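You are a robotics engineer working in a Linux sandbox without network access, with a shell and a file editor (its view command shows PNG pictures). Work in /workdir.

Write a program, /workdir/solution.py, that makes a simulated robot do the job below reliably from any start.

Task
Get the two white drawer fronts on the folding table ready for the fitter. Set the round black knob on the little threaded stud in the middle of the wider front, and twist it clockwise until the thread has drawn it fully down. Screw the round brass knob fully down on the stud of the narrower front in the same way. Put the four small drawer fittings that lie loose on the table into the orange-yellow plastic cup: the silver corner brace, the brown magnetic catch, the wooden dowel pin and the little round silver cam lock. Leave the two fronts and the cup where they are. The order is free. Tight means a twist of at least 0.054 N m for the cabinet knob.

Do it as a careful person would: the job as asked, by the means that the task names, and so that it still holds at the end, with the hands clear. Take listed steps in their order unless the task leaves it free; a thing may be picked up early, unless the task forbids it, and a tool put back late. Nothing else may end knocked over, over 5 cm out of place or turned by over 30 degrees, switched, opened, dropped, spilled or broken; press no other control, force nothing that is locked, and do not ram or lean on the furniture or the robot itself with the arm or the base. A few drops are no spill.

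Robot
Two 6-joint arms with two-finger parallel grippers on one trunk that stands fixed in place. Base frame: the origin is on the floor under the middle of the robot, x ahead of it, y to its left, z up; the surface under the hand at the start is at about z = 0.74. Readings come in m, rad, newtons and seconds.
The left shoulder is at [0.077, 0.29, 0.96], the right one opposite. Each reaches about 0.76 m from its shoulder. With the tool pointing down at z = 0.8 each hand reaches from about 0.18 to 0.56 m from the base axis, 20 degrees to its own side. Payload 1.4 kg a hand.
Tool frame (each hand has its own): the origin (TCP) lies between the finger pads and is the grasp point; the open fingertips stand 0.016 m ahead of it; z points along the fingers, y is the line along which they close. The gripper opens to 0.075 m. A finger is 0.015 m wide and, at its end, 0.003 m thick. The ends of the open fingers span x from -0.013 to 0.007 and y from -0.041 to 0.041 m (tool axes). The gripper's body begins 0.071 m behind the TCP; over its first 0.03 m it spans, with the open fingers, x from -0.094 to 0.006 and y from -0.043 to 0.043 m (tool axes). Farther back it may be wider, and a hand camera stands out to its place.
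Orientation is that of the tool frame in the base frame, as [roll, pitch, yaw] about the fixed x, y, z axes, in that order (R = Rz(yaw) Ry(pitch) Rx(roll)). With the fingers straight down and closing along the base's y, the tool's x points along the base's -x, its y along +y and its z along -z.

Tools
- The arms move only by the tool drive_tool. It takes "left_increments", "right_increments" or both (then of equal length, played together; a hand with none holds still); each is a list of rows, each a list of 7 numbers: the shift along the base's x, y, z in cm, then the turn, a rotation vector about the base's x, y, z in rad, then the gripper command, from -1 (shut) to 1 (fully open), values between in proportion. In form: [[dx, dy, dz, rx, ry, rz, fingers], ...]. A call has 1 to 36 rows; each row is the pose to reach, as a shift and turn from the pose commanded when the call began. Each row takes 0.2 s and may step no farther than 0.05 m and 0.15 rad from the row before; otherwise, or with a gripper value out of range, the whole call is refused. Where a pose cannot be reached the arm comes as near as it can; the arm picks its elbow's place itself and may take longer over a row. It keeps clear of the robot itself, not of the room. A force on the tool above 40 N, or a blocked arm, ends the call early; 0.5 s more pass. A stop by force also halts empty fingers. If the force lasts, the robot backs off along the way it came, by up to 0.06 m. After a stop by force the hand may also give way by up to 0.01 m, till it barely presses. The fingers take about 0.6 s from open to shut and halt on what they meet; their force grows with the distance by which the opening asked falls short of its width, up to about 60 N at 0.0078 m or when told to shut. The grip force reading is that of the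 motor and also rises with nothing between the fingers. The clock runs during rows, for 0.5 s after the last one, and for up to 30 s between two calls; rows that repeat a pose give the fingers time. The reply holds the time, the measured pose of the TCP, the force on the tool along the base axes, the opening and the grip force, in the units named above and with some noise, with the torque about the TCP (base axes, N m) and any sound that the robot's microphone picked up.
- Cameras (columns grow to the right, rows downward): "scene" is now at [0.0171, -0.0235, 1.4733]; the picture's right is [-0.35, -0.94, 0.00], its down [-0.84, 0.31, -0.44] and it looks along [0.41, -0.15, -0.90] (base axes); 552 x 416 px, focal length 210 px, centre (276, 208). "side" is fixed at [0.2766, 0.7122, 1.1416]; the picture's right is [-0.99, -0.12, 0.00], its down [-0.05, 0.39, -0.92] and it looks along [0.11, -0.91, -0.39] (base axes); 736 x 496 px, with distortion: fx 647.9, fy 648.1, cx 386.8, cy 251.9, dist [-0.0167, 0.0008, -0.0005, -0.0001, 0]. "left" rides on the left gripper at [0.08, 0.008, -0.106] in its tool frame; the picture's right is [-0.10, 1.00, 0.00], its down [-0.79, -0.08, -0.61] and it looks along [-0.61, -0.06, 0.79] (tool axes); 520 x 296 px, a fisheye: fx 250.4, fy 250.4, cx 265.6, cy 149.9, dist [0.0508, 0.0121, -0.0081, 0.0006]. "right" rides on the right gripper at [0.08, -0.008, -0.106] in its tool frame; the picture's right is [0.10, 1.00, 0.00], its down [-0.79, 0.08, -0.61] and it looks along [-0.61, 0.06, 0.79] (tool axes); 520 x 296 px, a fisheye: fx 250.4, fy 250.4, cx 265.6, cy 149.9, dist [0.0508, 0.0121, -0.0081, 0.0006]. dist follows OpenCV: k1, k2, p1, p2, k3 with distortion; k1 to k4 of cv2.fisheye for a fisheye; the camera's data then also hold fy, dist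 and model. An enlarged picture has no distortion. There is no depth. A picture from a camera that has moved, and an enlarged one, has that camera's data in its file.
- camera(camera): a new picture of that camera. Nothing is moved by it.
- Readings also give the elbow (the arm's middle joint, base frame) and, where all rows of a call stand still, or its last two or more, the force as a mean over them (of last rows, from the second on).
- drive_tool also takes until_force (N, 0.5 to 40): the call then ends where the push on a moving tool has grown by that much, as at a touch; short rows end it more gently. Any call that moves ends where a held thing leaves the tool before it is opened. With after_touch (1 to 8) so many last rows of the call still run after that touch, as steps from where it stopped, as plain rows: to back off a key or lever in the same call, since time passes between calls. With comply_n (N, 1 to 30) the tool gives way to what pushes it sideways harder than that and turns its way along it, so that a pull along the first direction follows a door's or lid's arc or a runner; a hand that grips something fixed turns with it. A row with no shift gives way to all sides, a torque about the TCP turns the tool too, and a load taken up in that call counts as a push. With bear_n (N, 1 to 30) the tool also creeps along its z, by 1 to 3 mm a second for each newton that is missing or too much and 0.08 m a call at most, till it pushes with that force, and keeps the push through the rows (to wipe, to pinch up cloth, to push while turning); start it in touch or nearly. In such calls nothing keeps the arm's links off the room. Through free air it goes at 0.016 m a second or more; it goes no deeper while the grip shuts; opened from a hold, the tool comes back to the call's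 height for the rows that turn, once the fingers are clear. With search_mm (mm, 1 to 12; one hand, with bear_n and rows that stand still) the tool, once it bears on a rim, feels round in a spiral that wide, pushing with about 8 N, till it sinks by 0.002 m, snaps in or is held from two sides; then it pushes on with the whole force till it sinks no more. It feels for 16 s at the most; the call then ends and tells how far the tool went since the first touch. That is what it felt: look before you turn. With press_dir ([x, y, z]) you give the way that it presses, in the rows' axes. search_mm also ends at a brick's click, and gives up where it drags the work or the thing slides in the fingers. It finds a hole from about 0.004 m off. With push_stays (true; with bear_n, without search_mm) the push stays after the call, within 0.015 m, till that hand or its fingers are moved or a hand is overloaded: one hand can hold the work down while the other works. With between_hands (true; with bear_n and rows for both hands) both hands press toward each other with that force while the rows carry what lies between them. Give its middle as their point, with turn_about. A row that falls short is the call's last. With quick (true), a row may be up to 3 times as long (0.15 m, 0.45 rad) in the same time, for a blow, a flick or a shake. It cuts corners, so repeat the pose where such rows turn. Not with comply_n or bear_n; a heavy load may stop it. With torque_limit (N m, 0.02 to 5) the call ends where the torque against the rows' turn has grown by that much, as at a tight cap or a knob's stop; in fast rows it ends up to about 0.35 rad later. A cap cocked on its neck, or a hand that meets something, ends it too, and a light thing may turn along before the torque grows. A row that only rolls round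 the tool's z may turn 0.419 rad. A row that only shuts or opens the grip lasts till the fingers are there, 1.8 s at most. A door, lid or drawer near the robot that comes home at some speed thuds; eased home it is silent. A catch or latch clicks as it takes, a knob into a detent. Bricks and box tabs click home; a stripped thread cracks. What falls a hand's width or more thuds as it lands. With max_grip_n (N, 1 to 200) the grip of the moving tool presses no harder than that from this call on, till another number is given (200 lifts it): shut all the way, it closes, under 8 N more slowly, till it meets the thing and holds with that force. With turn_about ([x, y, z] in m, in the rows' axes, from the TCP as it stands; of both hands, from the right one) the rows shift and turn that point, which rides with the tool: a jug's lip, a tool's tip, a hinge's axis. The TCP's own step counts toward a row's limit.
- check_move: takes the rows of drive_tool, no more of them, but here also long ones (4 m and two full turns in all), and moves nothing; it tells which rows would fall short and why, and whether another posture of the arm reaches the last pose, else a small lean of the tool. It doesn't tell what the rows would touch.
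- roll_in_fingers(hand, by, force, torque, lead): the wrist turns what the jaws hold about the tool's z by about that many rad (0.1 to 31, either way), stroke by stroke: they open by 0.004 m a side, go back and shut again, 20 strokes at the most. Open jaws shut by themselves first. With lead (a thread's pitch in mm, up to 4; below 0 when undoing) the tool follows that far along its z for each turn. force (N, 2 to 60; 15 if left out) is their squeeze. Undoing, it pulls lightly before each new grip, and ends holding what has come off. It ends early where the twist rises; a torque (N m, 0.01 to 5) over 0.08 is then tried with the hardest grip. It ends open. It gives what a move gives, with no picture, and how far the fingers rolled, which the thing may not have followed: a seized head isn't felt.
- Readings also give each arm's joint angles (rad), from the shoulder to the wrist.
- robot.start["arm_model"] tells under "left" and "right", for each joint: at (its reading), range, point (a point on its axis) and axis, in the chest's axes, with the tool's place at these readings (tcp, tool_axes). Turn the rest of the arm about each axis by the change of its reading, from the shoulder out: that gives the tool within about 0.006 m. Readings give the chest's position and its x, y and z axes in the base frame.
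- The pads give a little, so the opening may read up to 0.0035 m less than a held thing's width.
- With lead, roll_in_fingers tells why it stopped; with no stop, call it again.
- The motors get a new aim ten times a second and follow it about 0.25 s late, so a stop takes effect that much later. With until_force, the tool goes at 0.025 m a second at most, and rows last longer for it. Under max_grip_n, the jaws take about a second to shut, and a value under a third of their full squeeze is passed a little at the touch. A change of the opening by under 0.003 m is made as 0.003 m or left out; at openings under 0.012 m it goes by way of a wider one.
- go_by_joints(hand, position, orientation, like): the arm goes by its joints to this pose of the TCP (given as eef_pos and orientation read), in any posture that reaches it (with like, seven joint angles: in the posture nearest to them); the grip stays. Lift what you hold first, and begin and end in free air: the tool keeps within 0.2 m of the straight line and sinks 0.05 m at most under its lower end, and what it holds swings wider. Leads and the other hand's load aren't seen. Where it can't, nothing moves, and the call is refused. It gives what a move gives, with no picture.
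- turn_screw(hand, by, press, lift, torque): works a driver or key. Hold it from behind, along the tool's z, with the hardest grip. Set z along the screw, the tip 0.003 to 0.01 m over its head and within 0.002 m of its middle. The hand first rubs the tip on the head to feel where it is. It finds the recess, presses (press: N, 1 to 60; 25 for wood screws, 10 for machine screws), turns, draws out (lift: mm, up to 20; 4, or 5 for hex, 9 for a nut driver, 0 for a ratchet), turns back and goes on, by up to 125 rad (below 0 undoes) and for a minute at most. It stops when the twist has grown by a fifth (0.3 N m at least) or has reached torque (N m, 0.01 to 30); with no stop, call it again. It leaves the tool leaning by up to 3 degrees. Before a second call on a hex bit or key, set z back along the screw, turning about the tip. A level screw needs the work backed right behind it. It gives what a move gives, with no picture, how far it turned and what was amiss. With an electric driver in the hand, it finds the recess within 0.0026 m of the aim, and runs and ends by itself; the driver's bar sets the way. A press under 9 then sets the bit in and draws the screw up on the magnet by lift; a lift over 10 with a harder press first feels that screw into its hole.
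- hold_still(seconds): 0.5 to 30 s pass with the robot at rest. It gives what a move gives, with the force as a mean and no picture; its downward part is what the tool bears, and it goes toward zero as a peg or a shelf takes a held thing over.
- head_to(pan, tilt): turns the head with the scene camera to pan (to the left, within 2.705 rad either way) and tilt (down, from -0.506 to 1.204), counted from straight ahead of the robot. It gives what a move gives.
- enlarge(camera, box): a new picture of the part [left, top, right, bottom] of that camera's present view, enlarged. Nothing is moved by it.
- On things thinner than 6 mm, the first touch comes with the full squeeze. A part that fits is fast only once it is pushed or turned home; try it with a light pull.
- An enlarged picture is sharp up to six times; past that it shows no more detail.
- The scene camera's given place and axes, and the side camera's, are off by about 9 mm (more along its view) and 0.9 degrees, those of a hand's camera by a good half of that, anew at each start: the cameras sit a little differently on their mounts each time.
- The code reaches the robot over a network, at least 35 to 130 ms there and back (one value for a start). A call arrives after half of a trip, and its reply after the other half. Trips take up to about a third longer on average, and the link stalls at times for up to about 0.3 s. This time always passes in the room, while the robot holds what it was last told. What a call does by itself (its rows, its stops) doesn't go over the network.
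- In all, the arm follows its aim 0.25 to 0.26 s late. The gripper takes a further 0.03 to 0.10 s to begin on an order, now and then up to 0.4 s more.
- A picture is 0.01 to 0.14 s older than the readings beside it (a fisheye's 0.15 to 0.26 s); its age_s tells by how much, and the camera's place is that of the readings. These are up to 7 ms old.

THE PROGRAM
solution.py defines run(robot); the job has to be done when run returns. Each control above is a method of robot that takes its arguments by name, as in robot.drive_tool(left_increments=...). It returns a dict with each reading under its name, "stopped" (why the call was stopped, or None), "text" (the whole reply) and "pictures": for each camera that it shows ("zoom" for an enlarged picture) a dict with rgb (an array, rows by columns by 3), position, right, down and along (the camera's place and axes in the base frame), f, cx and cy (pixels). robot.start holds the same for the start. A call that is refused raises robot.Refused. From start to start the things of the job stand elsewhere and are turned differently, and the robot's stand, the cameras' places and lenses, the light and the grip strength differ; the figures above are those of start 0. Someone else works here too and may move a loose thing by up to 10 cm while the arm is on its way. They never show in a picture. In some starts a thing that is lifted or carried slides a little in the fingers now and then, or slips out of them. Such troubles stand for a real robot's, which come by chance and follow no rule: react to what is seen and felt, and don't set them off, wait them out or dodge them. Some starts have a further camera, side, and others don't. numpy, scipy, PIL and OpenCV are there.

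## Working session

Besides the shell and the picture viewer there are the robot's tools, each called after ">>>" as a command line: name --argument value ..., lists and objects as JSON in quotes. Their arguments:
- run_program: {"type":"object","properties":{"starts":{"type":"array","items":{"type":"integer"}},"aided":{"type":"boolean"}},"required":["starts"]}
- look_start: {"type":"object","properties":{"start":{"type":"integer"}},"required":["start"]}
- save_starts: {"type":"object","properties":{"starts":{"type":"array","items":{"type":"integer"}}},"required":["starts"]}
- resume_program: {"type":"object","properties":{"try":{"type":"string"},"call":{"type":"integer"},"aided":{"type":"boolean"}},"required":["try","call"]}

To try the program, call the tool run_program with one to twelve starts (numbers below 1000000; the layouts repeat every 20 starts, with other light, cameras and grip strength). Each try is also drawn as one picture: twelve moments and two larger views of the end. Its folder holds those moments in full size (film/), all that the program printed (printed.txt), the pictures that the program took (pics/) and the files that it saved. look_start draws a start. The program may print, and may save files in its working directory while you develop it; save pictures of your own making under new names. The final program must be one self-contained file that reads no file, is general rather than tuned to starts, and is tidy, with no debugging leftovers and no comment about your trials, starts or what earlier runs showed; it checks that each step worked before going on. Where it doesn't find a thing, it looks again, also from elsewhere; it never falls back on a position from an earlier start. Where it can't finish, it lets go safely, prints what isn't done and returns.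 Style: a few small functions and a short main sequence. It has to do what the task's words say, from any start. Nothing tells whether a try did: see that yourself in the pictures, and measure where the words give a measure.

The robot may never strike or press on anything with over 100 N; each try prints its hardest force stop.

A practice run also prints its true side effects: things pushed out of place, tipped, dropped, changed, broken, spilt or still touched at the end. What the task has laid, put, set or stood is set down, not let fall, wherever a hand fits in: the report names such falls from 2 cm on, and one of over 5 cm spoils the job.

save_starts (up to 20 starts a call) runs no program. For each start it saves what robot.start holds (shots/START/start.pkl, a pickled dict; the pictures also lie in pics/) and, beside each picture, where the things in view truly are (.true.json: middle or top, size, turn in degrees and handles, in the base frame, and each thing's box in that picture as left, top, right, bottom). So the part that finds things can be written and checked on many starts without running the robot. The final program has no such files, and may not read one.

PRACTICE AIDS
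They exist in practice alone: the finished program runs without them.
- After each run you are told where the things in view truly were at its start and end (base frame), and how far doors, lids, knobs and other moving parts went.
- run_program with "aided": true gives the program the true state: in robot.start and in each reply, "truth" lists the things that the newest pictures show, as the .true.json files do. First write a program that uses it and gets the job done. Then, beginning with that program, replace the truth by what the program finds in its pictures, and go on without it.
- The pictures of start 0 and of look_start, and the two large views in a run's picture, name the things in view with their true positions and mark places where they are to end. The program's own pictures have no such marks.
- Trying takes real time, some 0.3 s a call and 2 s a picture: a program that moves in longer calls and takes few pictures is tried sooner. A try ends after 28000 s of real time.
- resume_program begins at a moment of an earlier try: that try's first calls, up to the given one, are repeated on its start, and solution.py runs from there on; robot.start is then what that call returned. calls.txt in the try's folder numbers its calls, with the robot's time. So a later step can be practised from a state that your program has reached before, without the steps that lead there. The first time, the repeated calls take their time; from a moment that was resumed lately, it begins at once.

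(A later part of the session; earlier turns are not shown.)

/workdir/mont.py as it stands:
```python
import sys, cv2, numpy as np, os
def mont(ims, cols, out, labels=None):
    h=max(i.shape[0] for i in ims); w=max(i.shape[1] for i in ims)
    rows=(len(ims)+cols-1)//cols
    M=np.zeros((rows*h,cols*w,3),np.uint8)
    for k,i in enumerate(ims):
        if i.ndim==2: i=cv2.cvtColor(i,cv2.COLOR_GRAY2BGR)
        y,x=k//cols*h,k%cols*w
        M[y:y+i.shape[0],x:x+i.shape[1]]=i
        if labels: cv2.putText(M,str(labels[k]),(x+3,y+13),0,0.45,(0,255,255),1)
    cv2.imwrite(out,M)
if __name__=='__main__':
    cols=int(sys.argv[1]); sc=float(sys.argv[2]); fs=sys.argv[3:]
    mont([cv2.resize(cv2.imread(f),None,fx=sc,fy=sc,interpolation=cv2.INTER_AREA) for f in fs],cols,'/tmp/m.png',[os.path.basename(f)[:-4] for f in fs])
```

>>> run_program --starts '[540,541,542,543,544,545,546,547,548,549,550,551]'

```text
start 540: the program ran to its end; ended at 821 s after 449 calls; force stops 0; side effects: none; picture: runs/044_start540/film.png
truly, at the start (base frame, m): deep drawer front middle [0.41, -0.16, 0.749], turned 90.0 degrees; small drawer front middle [0.4, 0.14, 0.749], turned 90.0 degrees; corner brace middle [0.54, -0.2, 0.746], turned 0.0 degrees; parts cup middle [0.56, -0.01, 0.77], turned 0.0 degrees; magnetic catch middle [0.54, -0.13, 0.746], turned 0.0 degrees; dowel pin middle [0.53, 0.11, 0.745], turned 0.0 degrees; cam lock middle [0.53, 0.18, 0.746], turned 0.0 degrees; cabinet knob middle [0.27, 0.08, 0.754], turned 0.0 degrees; cabinet knob middle [0.27, -0.1, 0.754], turned 0.0 degrees; sash brush middle [0.491, -0.7, 0.748], turned 0.0 degrees
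truly, at the end (base frame, m): deep drawer front middle [0.41, -0.158, 0.749], turned 90.0 degrees; small drawer front middle [0.405, 0.145, 0.749], turned 88.0 degrees; corner brace middle [0.569, 0.006, 0.763], turned 29.0 degrees; parts cup middle [0.56, -0.01, 0.77], turned 0.0 degrees; magnetic catch middle [0.559, 0.005, 0.75], turned -5.0 degrees; dowel pin middle [0.548, -0.026, 0.749], turned -32.0 degrees; cam lock middle [0.577, -0.023, 0.75], turned -16.0 degrees; cabinet knob middle [0.405, 0.145, 0.774], turned 123.0 degrees; cabinet knob middle [0.41, -0.158, 0.774], turned 81.0 degrees; sash brush middle [0.491, -0.7, 0.748], turned 0.0 degrees; claw hammer middle [0.62, -0.416, 0.754], turned 12.0 degrees
truly, parts that move: heat pump remote power button slides from 0 (shut) to 3 (open) mm: -0 at the start, -0 to -0 on the way, -0 at the end; heat pump remote warmer button slides from 0 (shut) to 3 (open) mm: -0 at the start, -0 to -0 on the way, -0 at the end; heat pump remote cooler button slides from 0 (shut) to 3 (open) mm: -0 at the start, -0 to -0 on the way, -0 at the end; left nail slides from 0 (shut) to 26 (open) mm: 0 at the start, 0 to 0 on the way, 0 at the end
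Done.

start 541: the program ran to its end; ended at 1153 s after 582 calls; force stops 0; side effects: corner brace was let fall 3 cm into its place; picture: runs/044_start541/film.png
truly, at the start (base frame, m): deep drawer front middle [0.46, -0.11, 0.749], turned 90.0 degrees; small drawer front middle [0.45, 0.19, 0.749], turned 90.0 degrees; corner brace middle [0.59, -0.15, 0.746], turned 0.0 degrees; parts cup middle [0.61, 0.04, 0.77], turned 0.0 degrees; magnetic catch middle [0.59, -0.08, 0.746], turned 0.0 degrees; dowel pin middle [0.58, 0.16, 0.745], turned 0.0 degrees; cam lock middle [0.58, 0.23, 0.746], turned 0.0 degrees; cabinet knob middle [0.32, 0.13, 0.754], turned 0.0 degrees; cabinet knob middle [0.32, -0.05, 0.754], turned 0.0 degrees
truly, at the end (base frame, m): deep drawer front middle [0.46, -0.106, 0.749], turned 86.0 degrees; small drawer front middle [0.457, 0.198, 0.749], turned 85.0 degrees; corner brace middle [0.617, 0.057, 0.75], turned 3.0 degrees; parts cup middle [0.61, 0.04, 0.77], turned 0.0 degrees; magnetic catch middle [0.618, 0.042, 0.762], turned 31.0 degrees; dowel pin middle [0.619, 0.023, 0.749], turned -5.0 degrees; cam lock middle [0.638, 0.036, 0.751], turned 119.0 degrees; cabinet knob middle [0.457, 0.198, 0.774], turned 114.0 degrees; sash brush middle [0.541, -0.65, 0.748], turned 0.0 degrees
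truly, parts that move: heat pump remote power button slides from 0 (shut) to 3 (open) mm: -0 at the start, -0 to -0 on the way, -0 at the end; left nail slides from 0 (shut) to 26 (open) mm: 0 at the start, 0 to 0 on the way, 0 at the end; heat pump remote warmer button slides from 0 (shut) to 3 (open) mm: -0 at the start, -0 to -0 on the way, -0 at the end; heat pump remote cooler button slides from 0 (shut) to 3 (open) mm: -0 at the start, -0 to -0 on the way, -0 at the end
catch: the front's edges are not where they were
catch: the catch is not where it was
black knob: stopped in row 6 (right hand): the held thing left the tool; the commanded pose is now the measured one
Done.

start 542: the program ran to its end; ended at 788 s after 412 calls; force stops 0; side effects: none; picture: runs/044_start542/film.png
truly, at the start (base frame, m): deep drawer front middle [0.41, -0.16, 0.749], turned 90.0 degrees; small drawer front middle [0.4, 0.14, 0.749], turned 90.0 degrees; corner brace middle [0.54, -0.2, 0.746], turned 0.0 degrees; parts cup middle [0.56, -0.01, 0.77], turned 0.0 degrees; magnetic catch middle [0.54, -0.13, 0.746], turned 0.0 degrees; dowel pin middle [0.53, 0.11, 0.745], turned 0.0 degrees; cam lock middle [0.53, 0.18, 0.746], turned 0.0 degrees; cabinet knob middle [0.27, -0.1, 0.754], turned 0.0 degrees; cabinet knob middle [0.27, 0.08, 0.754], turned 0.0 degrees
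truly, at the end (base frame, m): deep drawer front middle [0.412, -0.153, 0.749], turned 88.0 degrees; small drawer front middle [0.408, 0.148, 0.749], turned 85.0 degrees; corner brace middle [0.56, -0.001, 0.763], turned 36.0 degrees; parts cup middle [0.56, -0.01, 0.77], turned 0.0 degrees; magnetic catch middle [0.549, -0.006, 0.75], turned 27.0 degrees; dowel pin middle [0.567, -0.027, 0.749], turned -27.0 degrees; cam lock middle [0.589, -0.019, 0.751], turned 96.0 degrees; cabinet knob middle [0.412, -0.153, 0.774], turned 79.0 degrees; sash brush middle [0.491, -0.7, 0.748], turned 0.0 degrees; cabinet knob middle [0.408, 0.148, 0.774], turned 119.0 degrees; claw hammer middle [0.62, -0.416, 0.754], turned 12.0 degrees
truly, parts that move: heat pump remote power button slides from 0 (shut) to 3 (open) mm: -0 at the start, -0 to -0 on the way, -0 at the end; heat pump remote warmer button slides from 0 (shut) to 3 (open) mm: -0 at the start, -0 to -0 on the way, -0 at the end; heat pump remote cooler button slides from 0 (shut) to 3 (open) mm: -0 at the start, -0 to -0 on the way, -0 at the end; left nail slides from 0 (shut) to 26 (open) mm: 0 at the start, 0 to 0 on the way, 0 at the end
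Done.

start 543: the program ran to its end; ended at 766 s after 404 calls; force stops 0; side effects: none; picture: runs/044_start543/film.png
truly, at the start (base frame, m): deep drawer front middle [0.41, -0.16, 0.749], turned 90.0 degrees; small drawer front middle [0.4, 0.14, 0.749], turned 90.0 degrees; corner brace middle [0.54, -0.2, 0.746], turned 0.0 degrees; parts cup middle [0.56, -0.01, 0.77], turned 0.0 degrees; magnetic catch middle [0.54, -0.13, 0.746], turned 0.0 degrees; dowel pin middle [0.53, 0.11, 0.745], turned 0.0 degrees; cam lock middle [0.53, 0.18, 0.746], turned 0.0 degrees; cabinet knob middle [0.27, -0.1, 0.754], turned 0.0 degrees; cabinet knob middle [0.27, 0.08, 0.754], turned 0.0 degrees
truly, at the end (base frame, m): deep drawer front middle [0.414, -0.154, 0.749], turned 86.0 degrees; small drawer front middle [0.407, 0.145, 0.749], turned 88.0 degrees; corner brace middle [0.578, -0.014, 0.758], turned 24.0 degrees; parts cup middle [0.56, -0.01, 0.77], turned 0.0 degrees; magnetic catch middle [0.557, 0.011, 0.752], turned 5.0 degrees; dowel pin middle [0.562, -0.018, 0.749], turned -20.0 degrees; cam lock middle [0.574, -0.036, 0.751], turned -38.0 degrees; cabinet knob middle [0.407, 0.145, 0.774], turned 121.0 degrees; cabinet knob middle [0.414, -0.154, 0.774], turned 77.0 degrees; sash brush middle [0.491, -0.7, 0.748], turned 0.0 degrees; claw hammer middle [0.62, -0.416, 0.754], turned 12.0 degrees
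truly, parts that move: heat pump remote power button slides from 0 (shut) to 3 (open) mm: -0 at the start, -0 to -0 on the way, -0 at the end; left nail slides from 0 (shut) to 26 (open) mm: 0 at the start, 0 to 0 on the way, 0 at the end
Done.

start 544: the program ran to its end; ended at 808 s after 432 calls; force stops 0; side effects: none; picture: runs/044_start544/film.png
truly, at the start (base frame, m): deep drawer front middle [0.46, -0.26, 0.749], turned 90.0 degrees; small drawer front middle [0.45, 0.04, 0.749], turned 90.0 degrees; corner brace middle [0.59, -0.3, 0.746], turned 0.0 degrees; parts cup middle [0.61, -0.11, 0.77], turned 0.0 degrees; magnetic catch middle [0.59, -0.23, 0.746], turned 0.0 degrees; dowel pin middle [0.58, 0.01, 0.745], turned 0.0 degrees; cam lock middle [0.58, 0.08, 0.746], turned 0.0 degrees; cabinet knob middle [0.32, -0.02, 0.754], turned 0.0 degrees; cabinet knob middle [0.32, -0.2, 0.754], turned 0.0 degrees
truly, at the end (base frame, m): deep drawer front middle [0.46, -0.259, 0.749], turned 88.0 degrees; small drawer front middle [0.451, 0.041, 0.749], turned 87.0 degrees; corner brace middle [0.624, -0.092, 0.766], turned -11.0 degrees; parts cup middle [0.61, -0.11, 0.77], turned 0.0 degrees; magnetic catch middle [0.603, -0.101, 0.752], turned 17.0 degrees; dowel pin middle [0.601, -0.125, 0.749], turned 23.0 degrees; cam lock middle [0.625, -0.11, 0.75], turned 2.0 degrees; cabinet knob middle [0.46, -0.259, 0.774], turned 85.0 degrees
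truly, parts that move: heat pump remote power button slides from 0 (shut) to 3 (open) mm: -0 at the start, -0 to -0 on the way, -0 at the end; right nail slides from 0 (shut) to 26 (open) mm: 0 at the start, 0 to 0 on the way, 0 at the end; left nail slides from 0 (shut) to 26 (open) mm: 0 at the start, 0 to 0 on the way, 0 at the end; heat pump remote cooler button slides from 0 (shut) to 3 (open) mm: -0 at the start, -0 to -0 on the way, -0 at the end; heat pump remote warmer button slides from 0 (shut) to 3 (open) mm: -0 at the start, -0 to -0 on the way, -0 at the end
Done.

start 545: the program ran to its end; ended at 782 s after 410 calls; force stops 0; side effects: none; picture: runs/044_start545/film.png
truly, at the start (base frame, m): deep drawer front middle [0.41, -0.16, 0.749], turned 90.0 degrees; small drawer front middle [0.4, 0.14, 0.749], turned 90.0 degrees; corner brace middle [0.54, -0.2, 0.746], turned 0.0 degrees; parts cup middle [0.56, -0.01, 0.77], turned 0.0 degrees; magnetic catch middle [0.54, -0.13, 0.746], turned 0.0 degrees; dowel pin middle [0.53, 0.11, 0.745], turned 0.0 degrees; cam lock middle [0.53, 0.18, 0.746], turned 0.0 degrees; cabinet knob middle [0.27, -0.1, 0.754], turned 0.0 degrees; cabinet knob middle [0.27, 0.08, 0.754], turned 0.0 degrees
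truly, at the end (base frame, m): deep drawer front middle [0.409, -0.159, 0.749], turned 89.0 degrees; small drawer front middle [0.399, 0.144, 0.749], turned 88.0 degrees; corner brace middle [0.573, -0.002, 0.763], turned 33.0 degrees; parts cup middle [0.56, -0.01, 0.77], turned 0.0 degrees; magnetic catch middle [0.565, -0.002, 0.75], turned 12.0 degrees; dowel pin middle [0.556, -0.025, 0.749], turned 25.0 degrees; cam lock middle [0.573, -0.032, 0.751], turned -4.0 degrees; cabinet knob middle [0.409, -0.159, 0.774], turned 79.0 degrees; sash brush middle [0.491, -0.7, 0.748], turned 0.0 degrees; cabinet knob middle [0.399, 0.144, 0.774], turned 121.0 degrees; claw hammer middle [0.62, -0.416, 0.754], turned 12.0 degrees
truly, parts that move: heat pump remote power button slides from 0 (shut) to 3 (open) mm: -0 at the start, -0 to -0 on the way, -0 at the end; left nail slides from 0 (shut) to 26 (open) mm: 0 at the start, 0 to 0 on the way, 0 at the end
Done.

start 546: the program ran to its end; ended at 843 s after 463 calls; force stops 0; side effects: none; picture: runs/044_start546/film.png
truly, at the start (base frame, m): deep drawer front middle [0.41, -0.16, 0.749], turned 90.0 degrees; small drawer front middle [0.4, 0.14, 0.749], turned 90.0 degrees; corner brace middle [0.54, -0.2, 0.746], turned 0.0 degrees; parts cup middle [0.56, -0.01, 0.77], turned 0.0 degrees; magnetic catch middle [0.54, -0.13, 0.746], turned 0.0 degrees; dowel pin middle [0.53, 0.11, 0.745], turned 0.0 degrees; cam lock middle [0.53, 0.18, 0.746], turned 0.0 degrees; cabinet knob middle [0.27, -0.1, 0.754], turned 0.0 degrees; cabinet knob middle [0.27, 0.08, 0.754], turned 0.0 degrees
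truly, at the end (base frame, m): deep drawer front middle [0.411, -0.16, 0.749], turned 89.0 degrees; small drawer front middle [0.408, 0.142, 0.749], turned 87.0 degrees; corner brace middle [0.571, 0.003, 0.763], turned 31.0 degrees; parts cup middle [0.56, -0.01, 0.77], turned 0.0 degrees; magnetic catch middle [0.565, 0.003, 0.75], turned 18.0 degrees; dowel pin middle [0.545, -0.031, 0.749], turned -39.0 degrees; cam lock middle [0.579, -0.026, 0.752], turned 107.0 degrees; cabinet knob middle [0.411, -0.16, 0.774], turned 79.0 degrees; sash brush middle [0.491, -0.7, 0.748], turned 0.0 degrees; cabinet knob middle [0.408, 0.142, 0.774], turned 121.0 degrees; claw hammer middle [0.62, -0.416, 0.754], turned 12.0 degrees
truly, parts that move: heat pump remote power button slides from 0 (shut) to 3 (open) mm: -0 at the start, -0 to -0 on the way, -0 at the end; left nail slides from 0 (shut) to 26 (open) mm: 0 at the start, 0 to 0 on the way, 0 at the end
Done.

start 547: the program ran to its end; ended at 813 s after 424 calls; force stops 0; side effects: none; picture: runs/044_start547/film.png
truly, at the start (base frame, m): deep drawer front middle [0.41, -0.26, 0.749], turned 90.0 degrees; small drawer front middle [0.4, 0.04, 0.749], turned 90.0 degrees; corner brace middle [0.54, -0.3, 0.746], turned 0.0 degrees; parts cup middle [0.56, -0.11, 0.77], turned 0.0 degrees; magnetic catch middle [0.54, -0.23, 0.746], turned 0.0 degrees; dowel pin middle [0.53, 0.01, 0.745], turned 0.0 degrees; cam lock middle [0.53, 0.08, 0.746], turned 0.0 degrees; cabinet knob middle [0.27, -0.2, 0.754], turned 0.0 degrees; cabinet knob middle [0.27, -0.02, 0.754], turned 0.0 degrees
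truly, at the end (base frame, m): deep drawer front middle [0.412, -0.258, 0.749], turned 88.0 degrees; small drawer front middle [0.402, 0.039, 0.749], turned 88.0 degrees; corner brace middle [0.574, -0.098, 0.773], turned 22.0 degrees; parts cup middle [0.561, -0.111, 0.77], turned 0.0 degrees; magnetic catch middle [0.557, -0.106, 0.76], turned 21.0 degrees; dowel pin middle [0.561, -0.107, 0.749], turned 25.0 degrees; cam lock middle [0.565, -0.12, 0.75], turned -11.0 degrees; cabinet knob middle [0.412, -0.258, 0.774], turned 82.0 degrees
truly, parts that move: heat pump remote power button slides from 0 (shut) to 3 (open) mm: -0 at the start, -0 to -0 on the way, -0 at the end
Done.

start 548: the program ran to its end; ended at 799 s after 424 calls; force stops 0; side effects: none; picture: runs/044_start548/film.png
truly, at the start (base frame, m): deep drawer front middle [0.41, -0.16, 0.749], turned 90.0 degrees; small drawer front middle [0.4, 0.14, 0.749], turned 90.0 degrees; corner brace middle [0.54, -0.2, 0.746], turned 0.0 degrees; parts cup middle [0.56, -0.01, 0.77], turned 0.0 degrees; magnetic catch middle [0.54, -0.13, 0.746], turned 0.0 degrees; dowel pin middle [0.53, 0.11, 0.745], turned 0.0 degrees; cam lock middle [0.53, 0.18, 0.746], turned 0.0 degrees; cabinet knob middle [0.27, -0.1, 0.754], turned 0.0 degrees; cabinet knob middle [0.27, 0.08, 0.754], turned 0.0 degrees
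truly, at the end (base frame, m): deep drawer front middle [0.41, -0.159, 0.749], turned 88.0 degrees; small drawer front middle [0.405, 0.144, 0.749], turned 87.0 degrees; corner brace middle [0.571, 0.0, 0.763], turned 20.0 degrees; parts cup middle [0.56, -0.012, 0.77], turned 0.0 degrees; magnetic catch middle [0.555, 0.002, 0.75], turned 20.0 degrees; dowel pin middle [0.567, -0.038, 0.749], turned 14.0 degrees; cam lock middle [0.561, -0.025, 0.753], turned 7.0 degrees; cabinet knob middle [0.41, -0.159, 0.774], turned 80.0 degrees; cabinet knob middle [0.405, 0.144, 0.774], turned 121.0 degrees; sash brush middle [0.491, -0.7, 0.748], turned 0.0 degrees; claw hammer middle [0.62, -0.416, 0.754], turned 12.0 degrees
truly, parts that move: heat pump remote power button slides from 0 (shut) to 3 (open) mm: -0 at the start, -0 to -0 on the way, -0 at the end; heat pump remote warmer button slides from 0 (shut) to 3 (open) mm: -0 at the start, -0 to -0 on the way, -0 at the end; heat pump remote cooler button slides from 0 (shut) to 3 (open) mm: -0 at the start, -0 to -0 on the way, -0 at the end; left nail slides from 0 (shut) to 26 (open) mm: 0 at the start, 0 to 0 on the way, 0 at the end
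Done.

start 549: the program ran to its end; ended at 1017 s after 610 calls; force stops 0; side effects: none; picture: runs/044_start549/film.png
truly, at the start (base frame, m): deep drawer front middle [0.41, -0.16, 0.749], turned 90.0 degrees; small drawer front middle [0.4, 0.14, 0.749], turned 90.0 degrees; corner brace middle [0.54, -0.2, 0.746], turned 0.0 degrees; parts cup middle [0.56, -0.01, 0.77], turned 0.0 degrees; magnetic catch middle [0.54, -0.13, 0.746], turned 0.0 degrees; dowel pin middle [0.53, 0.11, 0.745], turned 0.0 degrees; cam lock middle [0.53, 0.18, 0.746], turned 0.0 degrees; cabinet knob middle [0.27, 0.08, 0.754], turned 0.0 degrees; cabinet knob middle [0.27, -0.1, 0.754], turned 0.0 degrees
truly, at the end (base frame, m): deep drawer front middle [0.412, -0.155, 0.749], turned 88.0 degrees; small drawer front middle [0.404, 0.142, 0.749], turned 87.0 degrees; corner brace middle [0.556, 0.009, 0.754], turned 37.0 degrees; parts cup middle [0.563, -0.009, 0.77], turned -1.0 degrees; magnetic catch middle [0.576, -0.004, 0.75], turned 36.0 degrees; dowel pin middle [0.565, -0.031, 0.748], turned -9.0 degrees; cam lock middle [0.588, -0.019, 0.752], turned -70.0 degrees; cabinet knob middle [0.412, -0.155, 0.774], turned 79.0 degrees; cabinet knob middle [0.404, 0.142, 0.774], turned -78.0 degrees; sash brush middle [0.491, -0.7, 0.748], turned 0.0 degrees; claw hammer middle [0.62, -0.416, 0.754], turned 12.0 degrees
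truly, parts that move: heat pump remote power button slides from 0 (shut) to 3 (open) mm: -0 at the start, -0 to -0 on the way, -0 at the end; heat pump remote cooler button slides from 0 (shut) to 3 (open) mm: -0 at the start, -0 to -0 on the way, -0 at the end; left nail slides from 0 (shut) to 26 (open) mm: 0 at the start, 0 to 0 on the way, 0 at the end; tape measure hook slides from 0 (shut) to 70 (open) mm: -0 at the start, -0 to -0 on the way, -0 at the end
dowel: the dowel is not where it was
Done.

start 550: the program ran to its end; ended at 928 s after 475 calls; force stops 0; side effects: none; picture: runs/044_start550/film.png
truly, at the start (base frame, m): deep drawer front middle [0.41, -0.21, 0.749], turned 90.0 degrees; small drawer front middle [0.4, 0.09, 0.749], turned 90.0 degrees; corner brace middle [0.54, -0.25, 0.746], turned 0.0 degrees; parts cup middle [0.56, -0.06, 0.77], turned 0.0 degrees; magnetic catch middle [0.54, -0.18, 0.746], turned 0.0 degrees; dowel pin middle [0.53, 0.06, 0.745], turned 0.0 degrees; cam lock middle [0.53, 0.13, 0.746], turned 0.0 degrees; cabinet knob middle [0.27, -0.15, 0.754], turned 0.0 degrees; cabinet knob middle [0.27, 0.03, 0.754], turned 0.0 degrees
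truly, at the end (base frame, m): deep drawer front middle [0.409, -0.211, 0.749], turned 88.0 degrees; small drawer front middle [0.401, 0.095, 0.749], turned 87.0 degrees; corner brace middle [0.566, -0.05, 0.763], turned 29.0 degrees; parts cup middle [0.56, -0.06, 0.77], turned 0.0 degrees; magnetic catch middle [0.556, -0.064, 0.75], turned 32.0 degrees; dowel pin middle [0.564, -0.086, 0.749], turned 1.0 degrees; cam lock middle [0.587, -0.073, 0.752], turned 72.0 degrees; cabinet knob middle [0.409, -0.211, 0.774], turned 79.0 degrees; claw hammer middle [0.62, -0.466, 0.754], turned 12.0 degrees; sash brush middle [0.491, -0.75, 0.748], turned 0.0 degrees; cabinet knob middle [0.401, 0.095, 0.774], turned -127.0 degrees
truly, parts that move: heat pump remote power button slides from 0 (shut) to 3 (open) mm: -0 at the start, -0 to -0 on the way, -0 at the end; heat pump remote warmer button slides from 0 (shut) to 3 (open) mm: -0 at the start, -0 to -0 on the way, -0 at the end; heat pump remote cooler button slides from 0 (shut) to 3 (open) mm: -0 at the start, -0 to -0 on the way, -0 at the end
brass knob: it is not in the fingers
Done.

start 551: the program ran to its end; ended at 1001 s after 585 calls; force stops 0; side effects: corner brace was let fall 3 cm into its place; magnetic catch was let fall 3 cm into its place; picture: runs/044_start551/film.png
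truly, at the start (base frame, m): deep drawer front middle [0.51, -0.11, 0.749], turned 90.0 degrees; small drawer front middle [0.5, 0.19, 0.749], turned 90.0 degrees; corner brace middle [0.64, -0.15, 0.746], turned 0.0 degrees; parts cup middle [0.66, 0.04, 0.77], turned 0.0 degrees; magnetic catch middle [0.64, -0.08, 0.746], turned 0.0 degrees; dowel pin middle [0.63, 0.16, 0.745], turned 0.0 degrees; cam lock middle [0.63, 0.23, 0.746], turned 0.0 degrees; cabinet knob middle [0.37, 0.13, 0.754], turned 0.0 degrees; cabinet knob middle [0.37, -0.05, 0.754], turned 0.0 degrees
truly, at the end (base frame, m): deep drawer front middle [0.505, -0.113, 0.749], turned 88.0 degrees; small drawer front middle [0.496, 0.191, 0.749], turned 88.0 degrees; corner brace middle [0.678, 0.041, 0.754], turned 27.0 degrees; parts cup middle [0.66, 0.04, 0.77], turned 0.0 degrees; magnetic catch middle [0.652, 0.055, 0.75], turned 8.0 degrees; dowel pin middle [0.661, 0.013, 0.749], turned 1.0 degrees; cam lock middle [0.685, 0.023, 0.752], turned 143.0 degrees; cabinet knob middle [0.496, 0.191, 0.774], turned 116.0 degrees
truly, parts that move: left nail slides from 0 (shut) to 26 (open) mm: 0 at the start, 0 to 0 on the way, 0 at the end; heat pump remote power button slides from 0 (shut) to 3 (open) mm: -0 at the start, -0 to -0 on the way, -0 at the end; heat pump remote warmer button slides from 0 (shut) to 3 (open) mm: -0 at the start, -0 to -0 on the way, -0 at the end; heat pump remote cooler button slides from 0 (shut) to 3 (open) mm: -0 at the start, -0 to -0 on the way, -0 at the end
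Done.
```

```bash
cd /workdir && cat t_end.py; echo ----; cat t_end2.py; echo ----; cat t_jam.py; echo
```

```text
import sys, glob, json, cv2, numpy as np
from PIL import Image
import solution as S
from mont import mont
def load(f):
    d=json.load(open(f[:-4]+'.json')); d=dict(d); d['rgb']=np.array(Image.open(f).convert('RGB')); return d
ims,labels=[],[]
for r in sys.argv[1:]:
    fs=sorted(glob.glob(f'{r}/pics/*_zoom.png'), key=lambda f:int(f.split('/')[-1].split('_')[0]))
    sc=[f for f in fs if json.load(open(f[:-4]+'.json'))['position'][2]>1.3]
    pics=[load(f) for f in sc[-5:]]
    view=S.View(pics[0]); middle=view.on_level(view.centre,S.TABLE)
    fronts=[S.candidates([view],n,S.grid(middle,0.16,(3,5)),0.09,4) for n in S.FRONT_OF.values()]
    pairs=[(a*b,w,n) for (a,w),(b,n) in S.product(*fronts) if min(a,b)>0.45 and w.distance(n.place)>0.05]
    tw,_,fronts=S.fit_fronts(view,max(pairs,key=lambda p:p[0])[1:],(0.007,0.012),(0.02,0.05),14)
    tiles=[S.View(p) for p in pics[1:]]
    for t in tiles: t.nudge(tw)
    for f in fronts:
        p=S.at_height(f.place,S.FACE)
        v=S.best_view(tiles,p)
        near=S.close_up(v,p+0.012*S.UP,80,0.0006)
        im=np.clip(near.rgb,0,255).astype(np.uint8)[...,::-1].copy()
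        c=near.pixels(p).astype(int); cv2.drawMarker(im,tuple(map(int,c)),(0,0,255),0,7,1)
        ims.append(im); labels.append(r[-3:]+' '+f.name[:4])
mont(ims,8,'/tmp/m.png',labels)
----
import sys, glob, json, cv2, numpy as np
from mont import mont
ims,labels=[],[]
for r in sys.argv[1:]:
    fs=sorted(glob.glob(f'{r}/pics/*_zoom.png'), key=lambda f:int(f.split('/')[-1].split('_')[0]))
    js=[json.load(open(f[:-4]+'.json')) for f in fs]
    # last close-up of each run of hand pictures near a stud: near box pictures, split by side of table
    hand=[(f,j) for f,j in zip(fs,js) if j['position'][2]<1.2]
    fmax=max(j['f'] for f,j in hand)
    near=[(f,j) for f,j in hand if j['f']>0.97*fmax]
    last={}
    for f,j in near:
        im=cv2.imread(f); h,w=im.shape[:2]
        c=im[int(h*.3):int(h*.6),int(w*.4):int(w*.6)].reshape(-1,3).astype(float)
        brass=np.mean((c[:,2]+10)/(c[:,0]+10)>1.8)>0.15
        last[brass]=f
    for k in (False,True):
        im=cv2.imread(last[k]); h,w=im.shape[:2]
        ims.append(cv2.resize(im[int(h*.15):int(h*.9),int(w*.125):int(w*.875)],(210,210),interpolation=cv2.INTER_AREA)); labels.append(r[-3:]+' '+last[k].split('/')[-1][:3])
mont(ims,6,'/tmp/m.png',labels)
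----
from t_near import *
def show2(W,n):
    t=time.time()
    try:
        g=plan_grasp(arms,fitting_grasps,W[n],W['cup'].place,W,[])
        hs=np.linspace(0,.08,17)
        way=np.array([g.above(h) for h in hs]) if hasattr(g,'above') else g.tcp+np.outer(hs,UP)
        pts=way[:,None]+hand_points(g.opening)@g.axes.T
        c,who=min((o.distance(pts).min(),o.name) for o in obstacles(W[n],W))
        tip=(g.tcp+g.axes@[0,0,.016]-W[n].place)@turn(W[n].yaw*UP)
        s=f"{n:10} {g.arm.side:5} z {dg(g.axes[:2,2])} y {g.axes[:,1].round(2)} at {mm(tip[:2])} open {g.opening*1000:.0f} clr {c*1000:.1f} {who}"
    except Trouble as e: s=f'{n} {e}'; c=-1
    return c,s+f' {time.time()-t:.1f}s'
if __name__=='__main__':
  rng=np.random.default_rng(int(sys.argv[2])); N=0; cs=[]
  W=world('start11'); W['dowel'].place[:2]=.680,.102; print('451',show2(W,'dowel')[1])
  while N<int(sys.argv[1]):
    st=rng.integers(20); W=world(f'start{st}'); m=rng.choice(['dowel','dowel','catch','cup']); a=rng.uniform(0,7); W[m].place=W[m].place+rng.uniform(.05,.1)*np.array([np.cos(a),np.sin(a),0]); W[m].yaw+=rng.uniform(-.15,.15)
    n=m if m!='cup' else min(['dowel','catch'],key=lambda k:gap(W[k],W['cup']))
    g=gap(W[n],W['cup'])
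    if not -0.004<g<0.012 or min(gap(o,W[m]) for o in W.values() if o is not W[m] and {o.name,m}!={n,'cup'})<0.002: continue
    N+=1
    c,s=show2(W,n); cs.append(c)
    if c<0.004: print(st,m,mm(W[m].place)[:2],f'gap {g*1000:.0f} |',s,flush=True)
  cs=np.array(cs); print([(k,int((cs<k/1000).sum())) for k in (-100,-2,0,2,4,6)],N)
```

```bash
cd /workdir && python3 t_end2.py runs/044_start5* && cp /tmp/m.png /tmp/m2.png && python3 t_end.py runs/044_start5* && cp /tmp/m.png /tmp/m1.png
```

```text
(no output)
```

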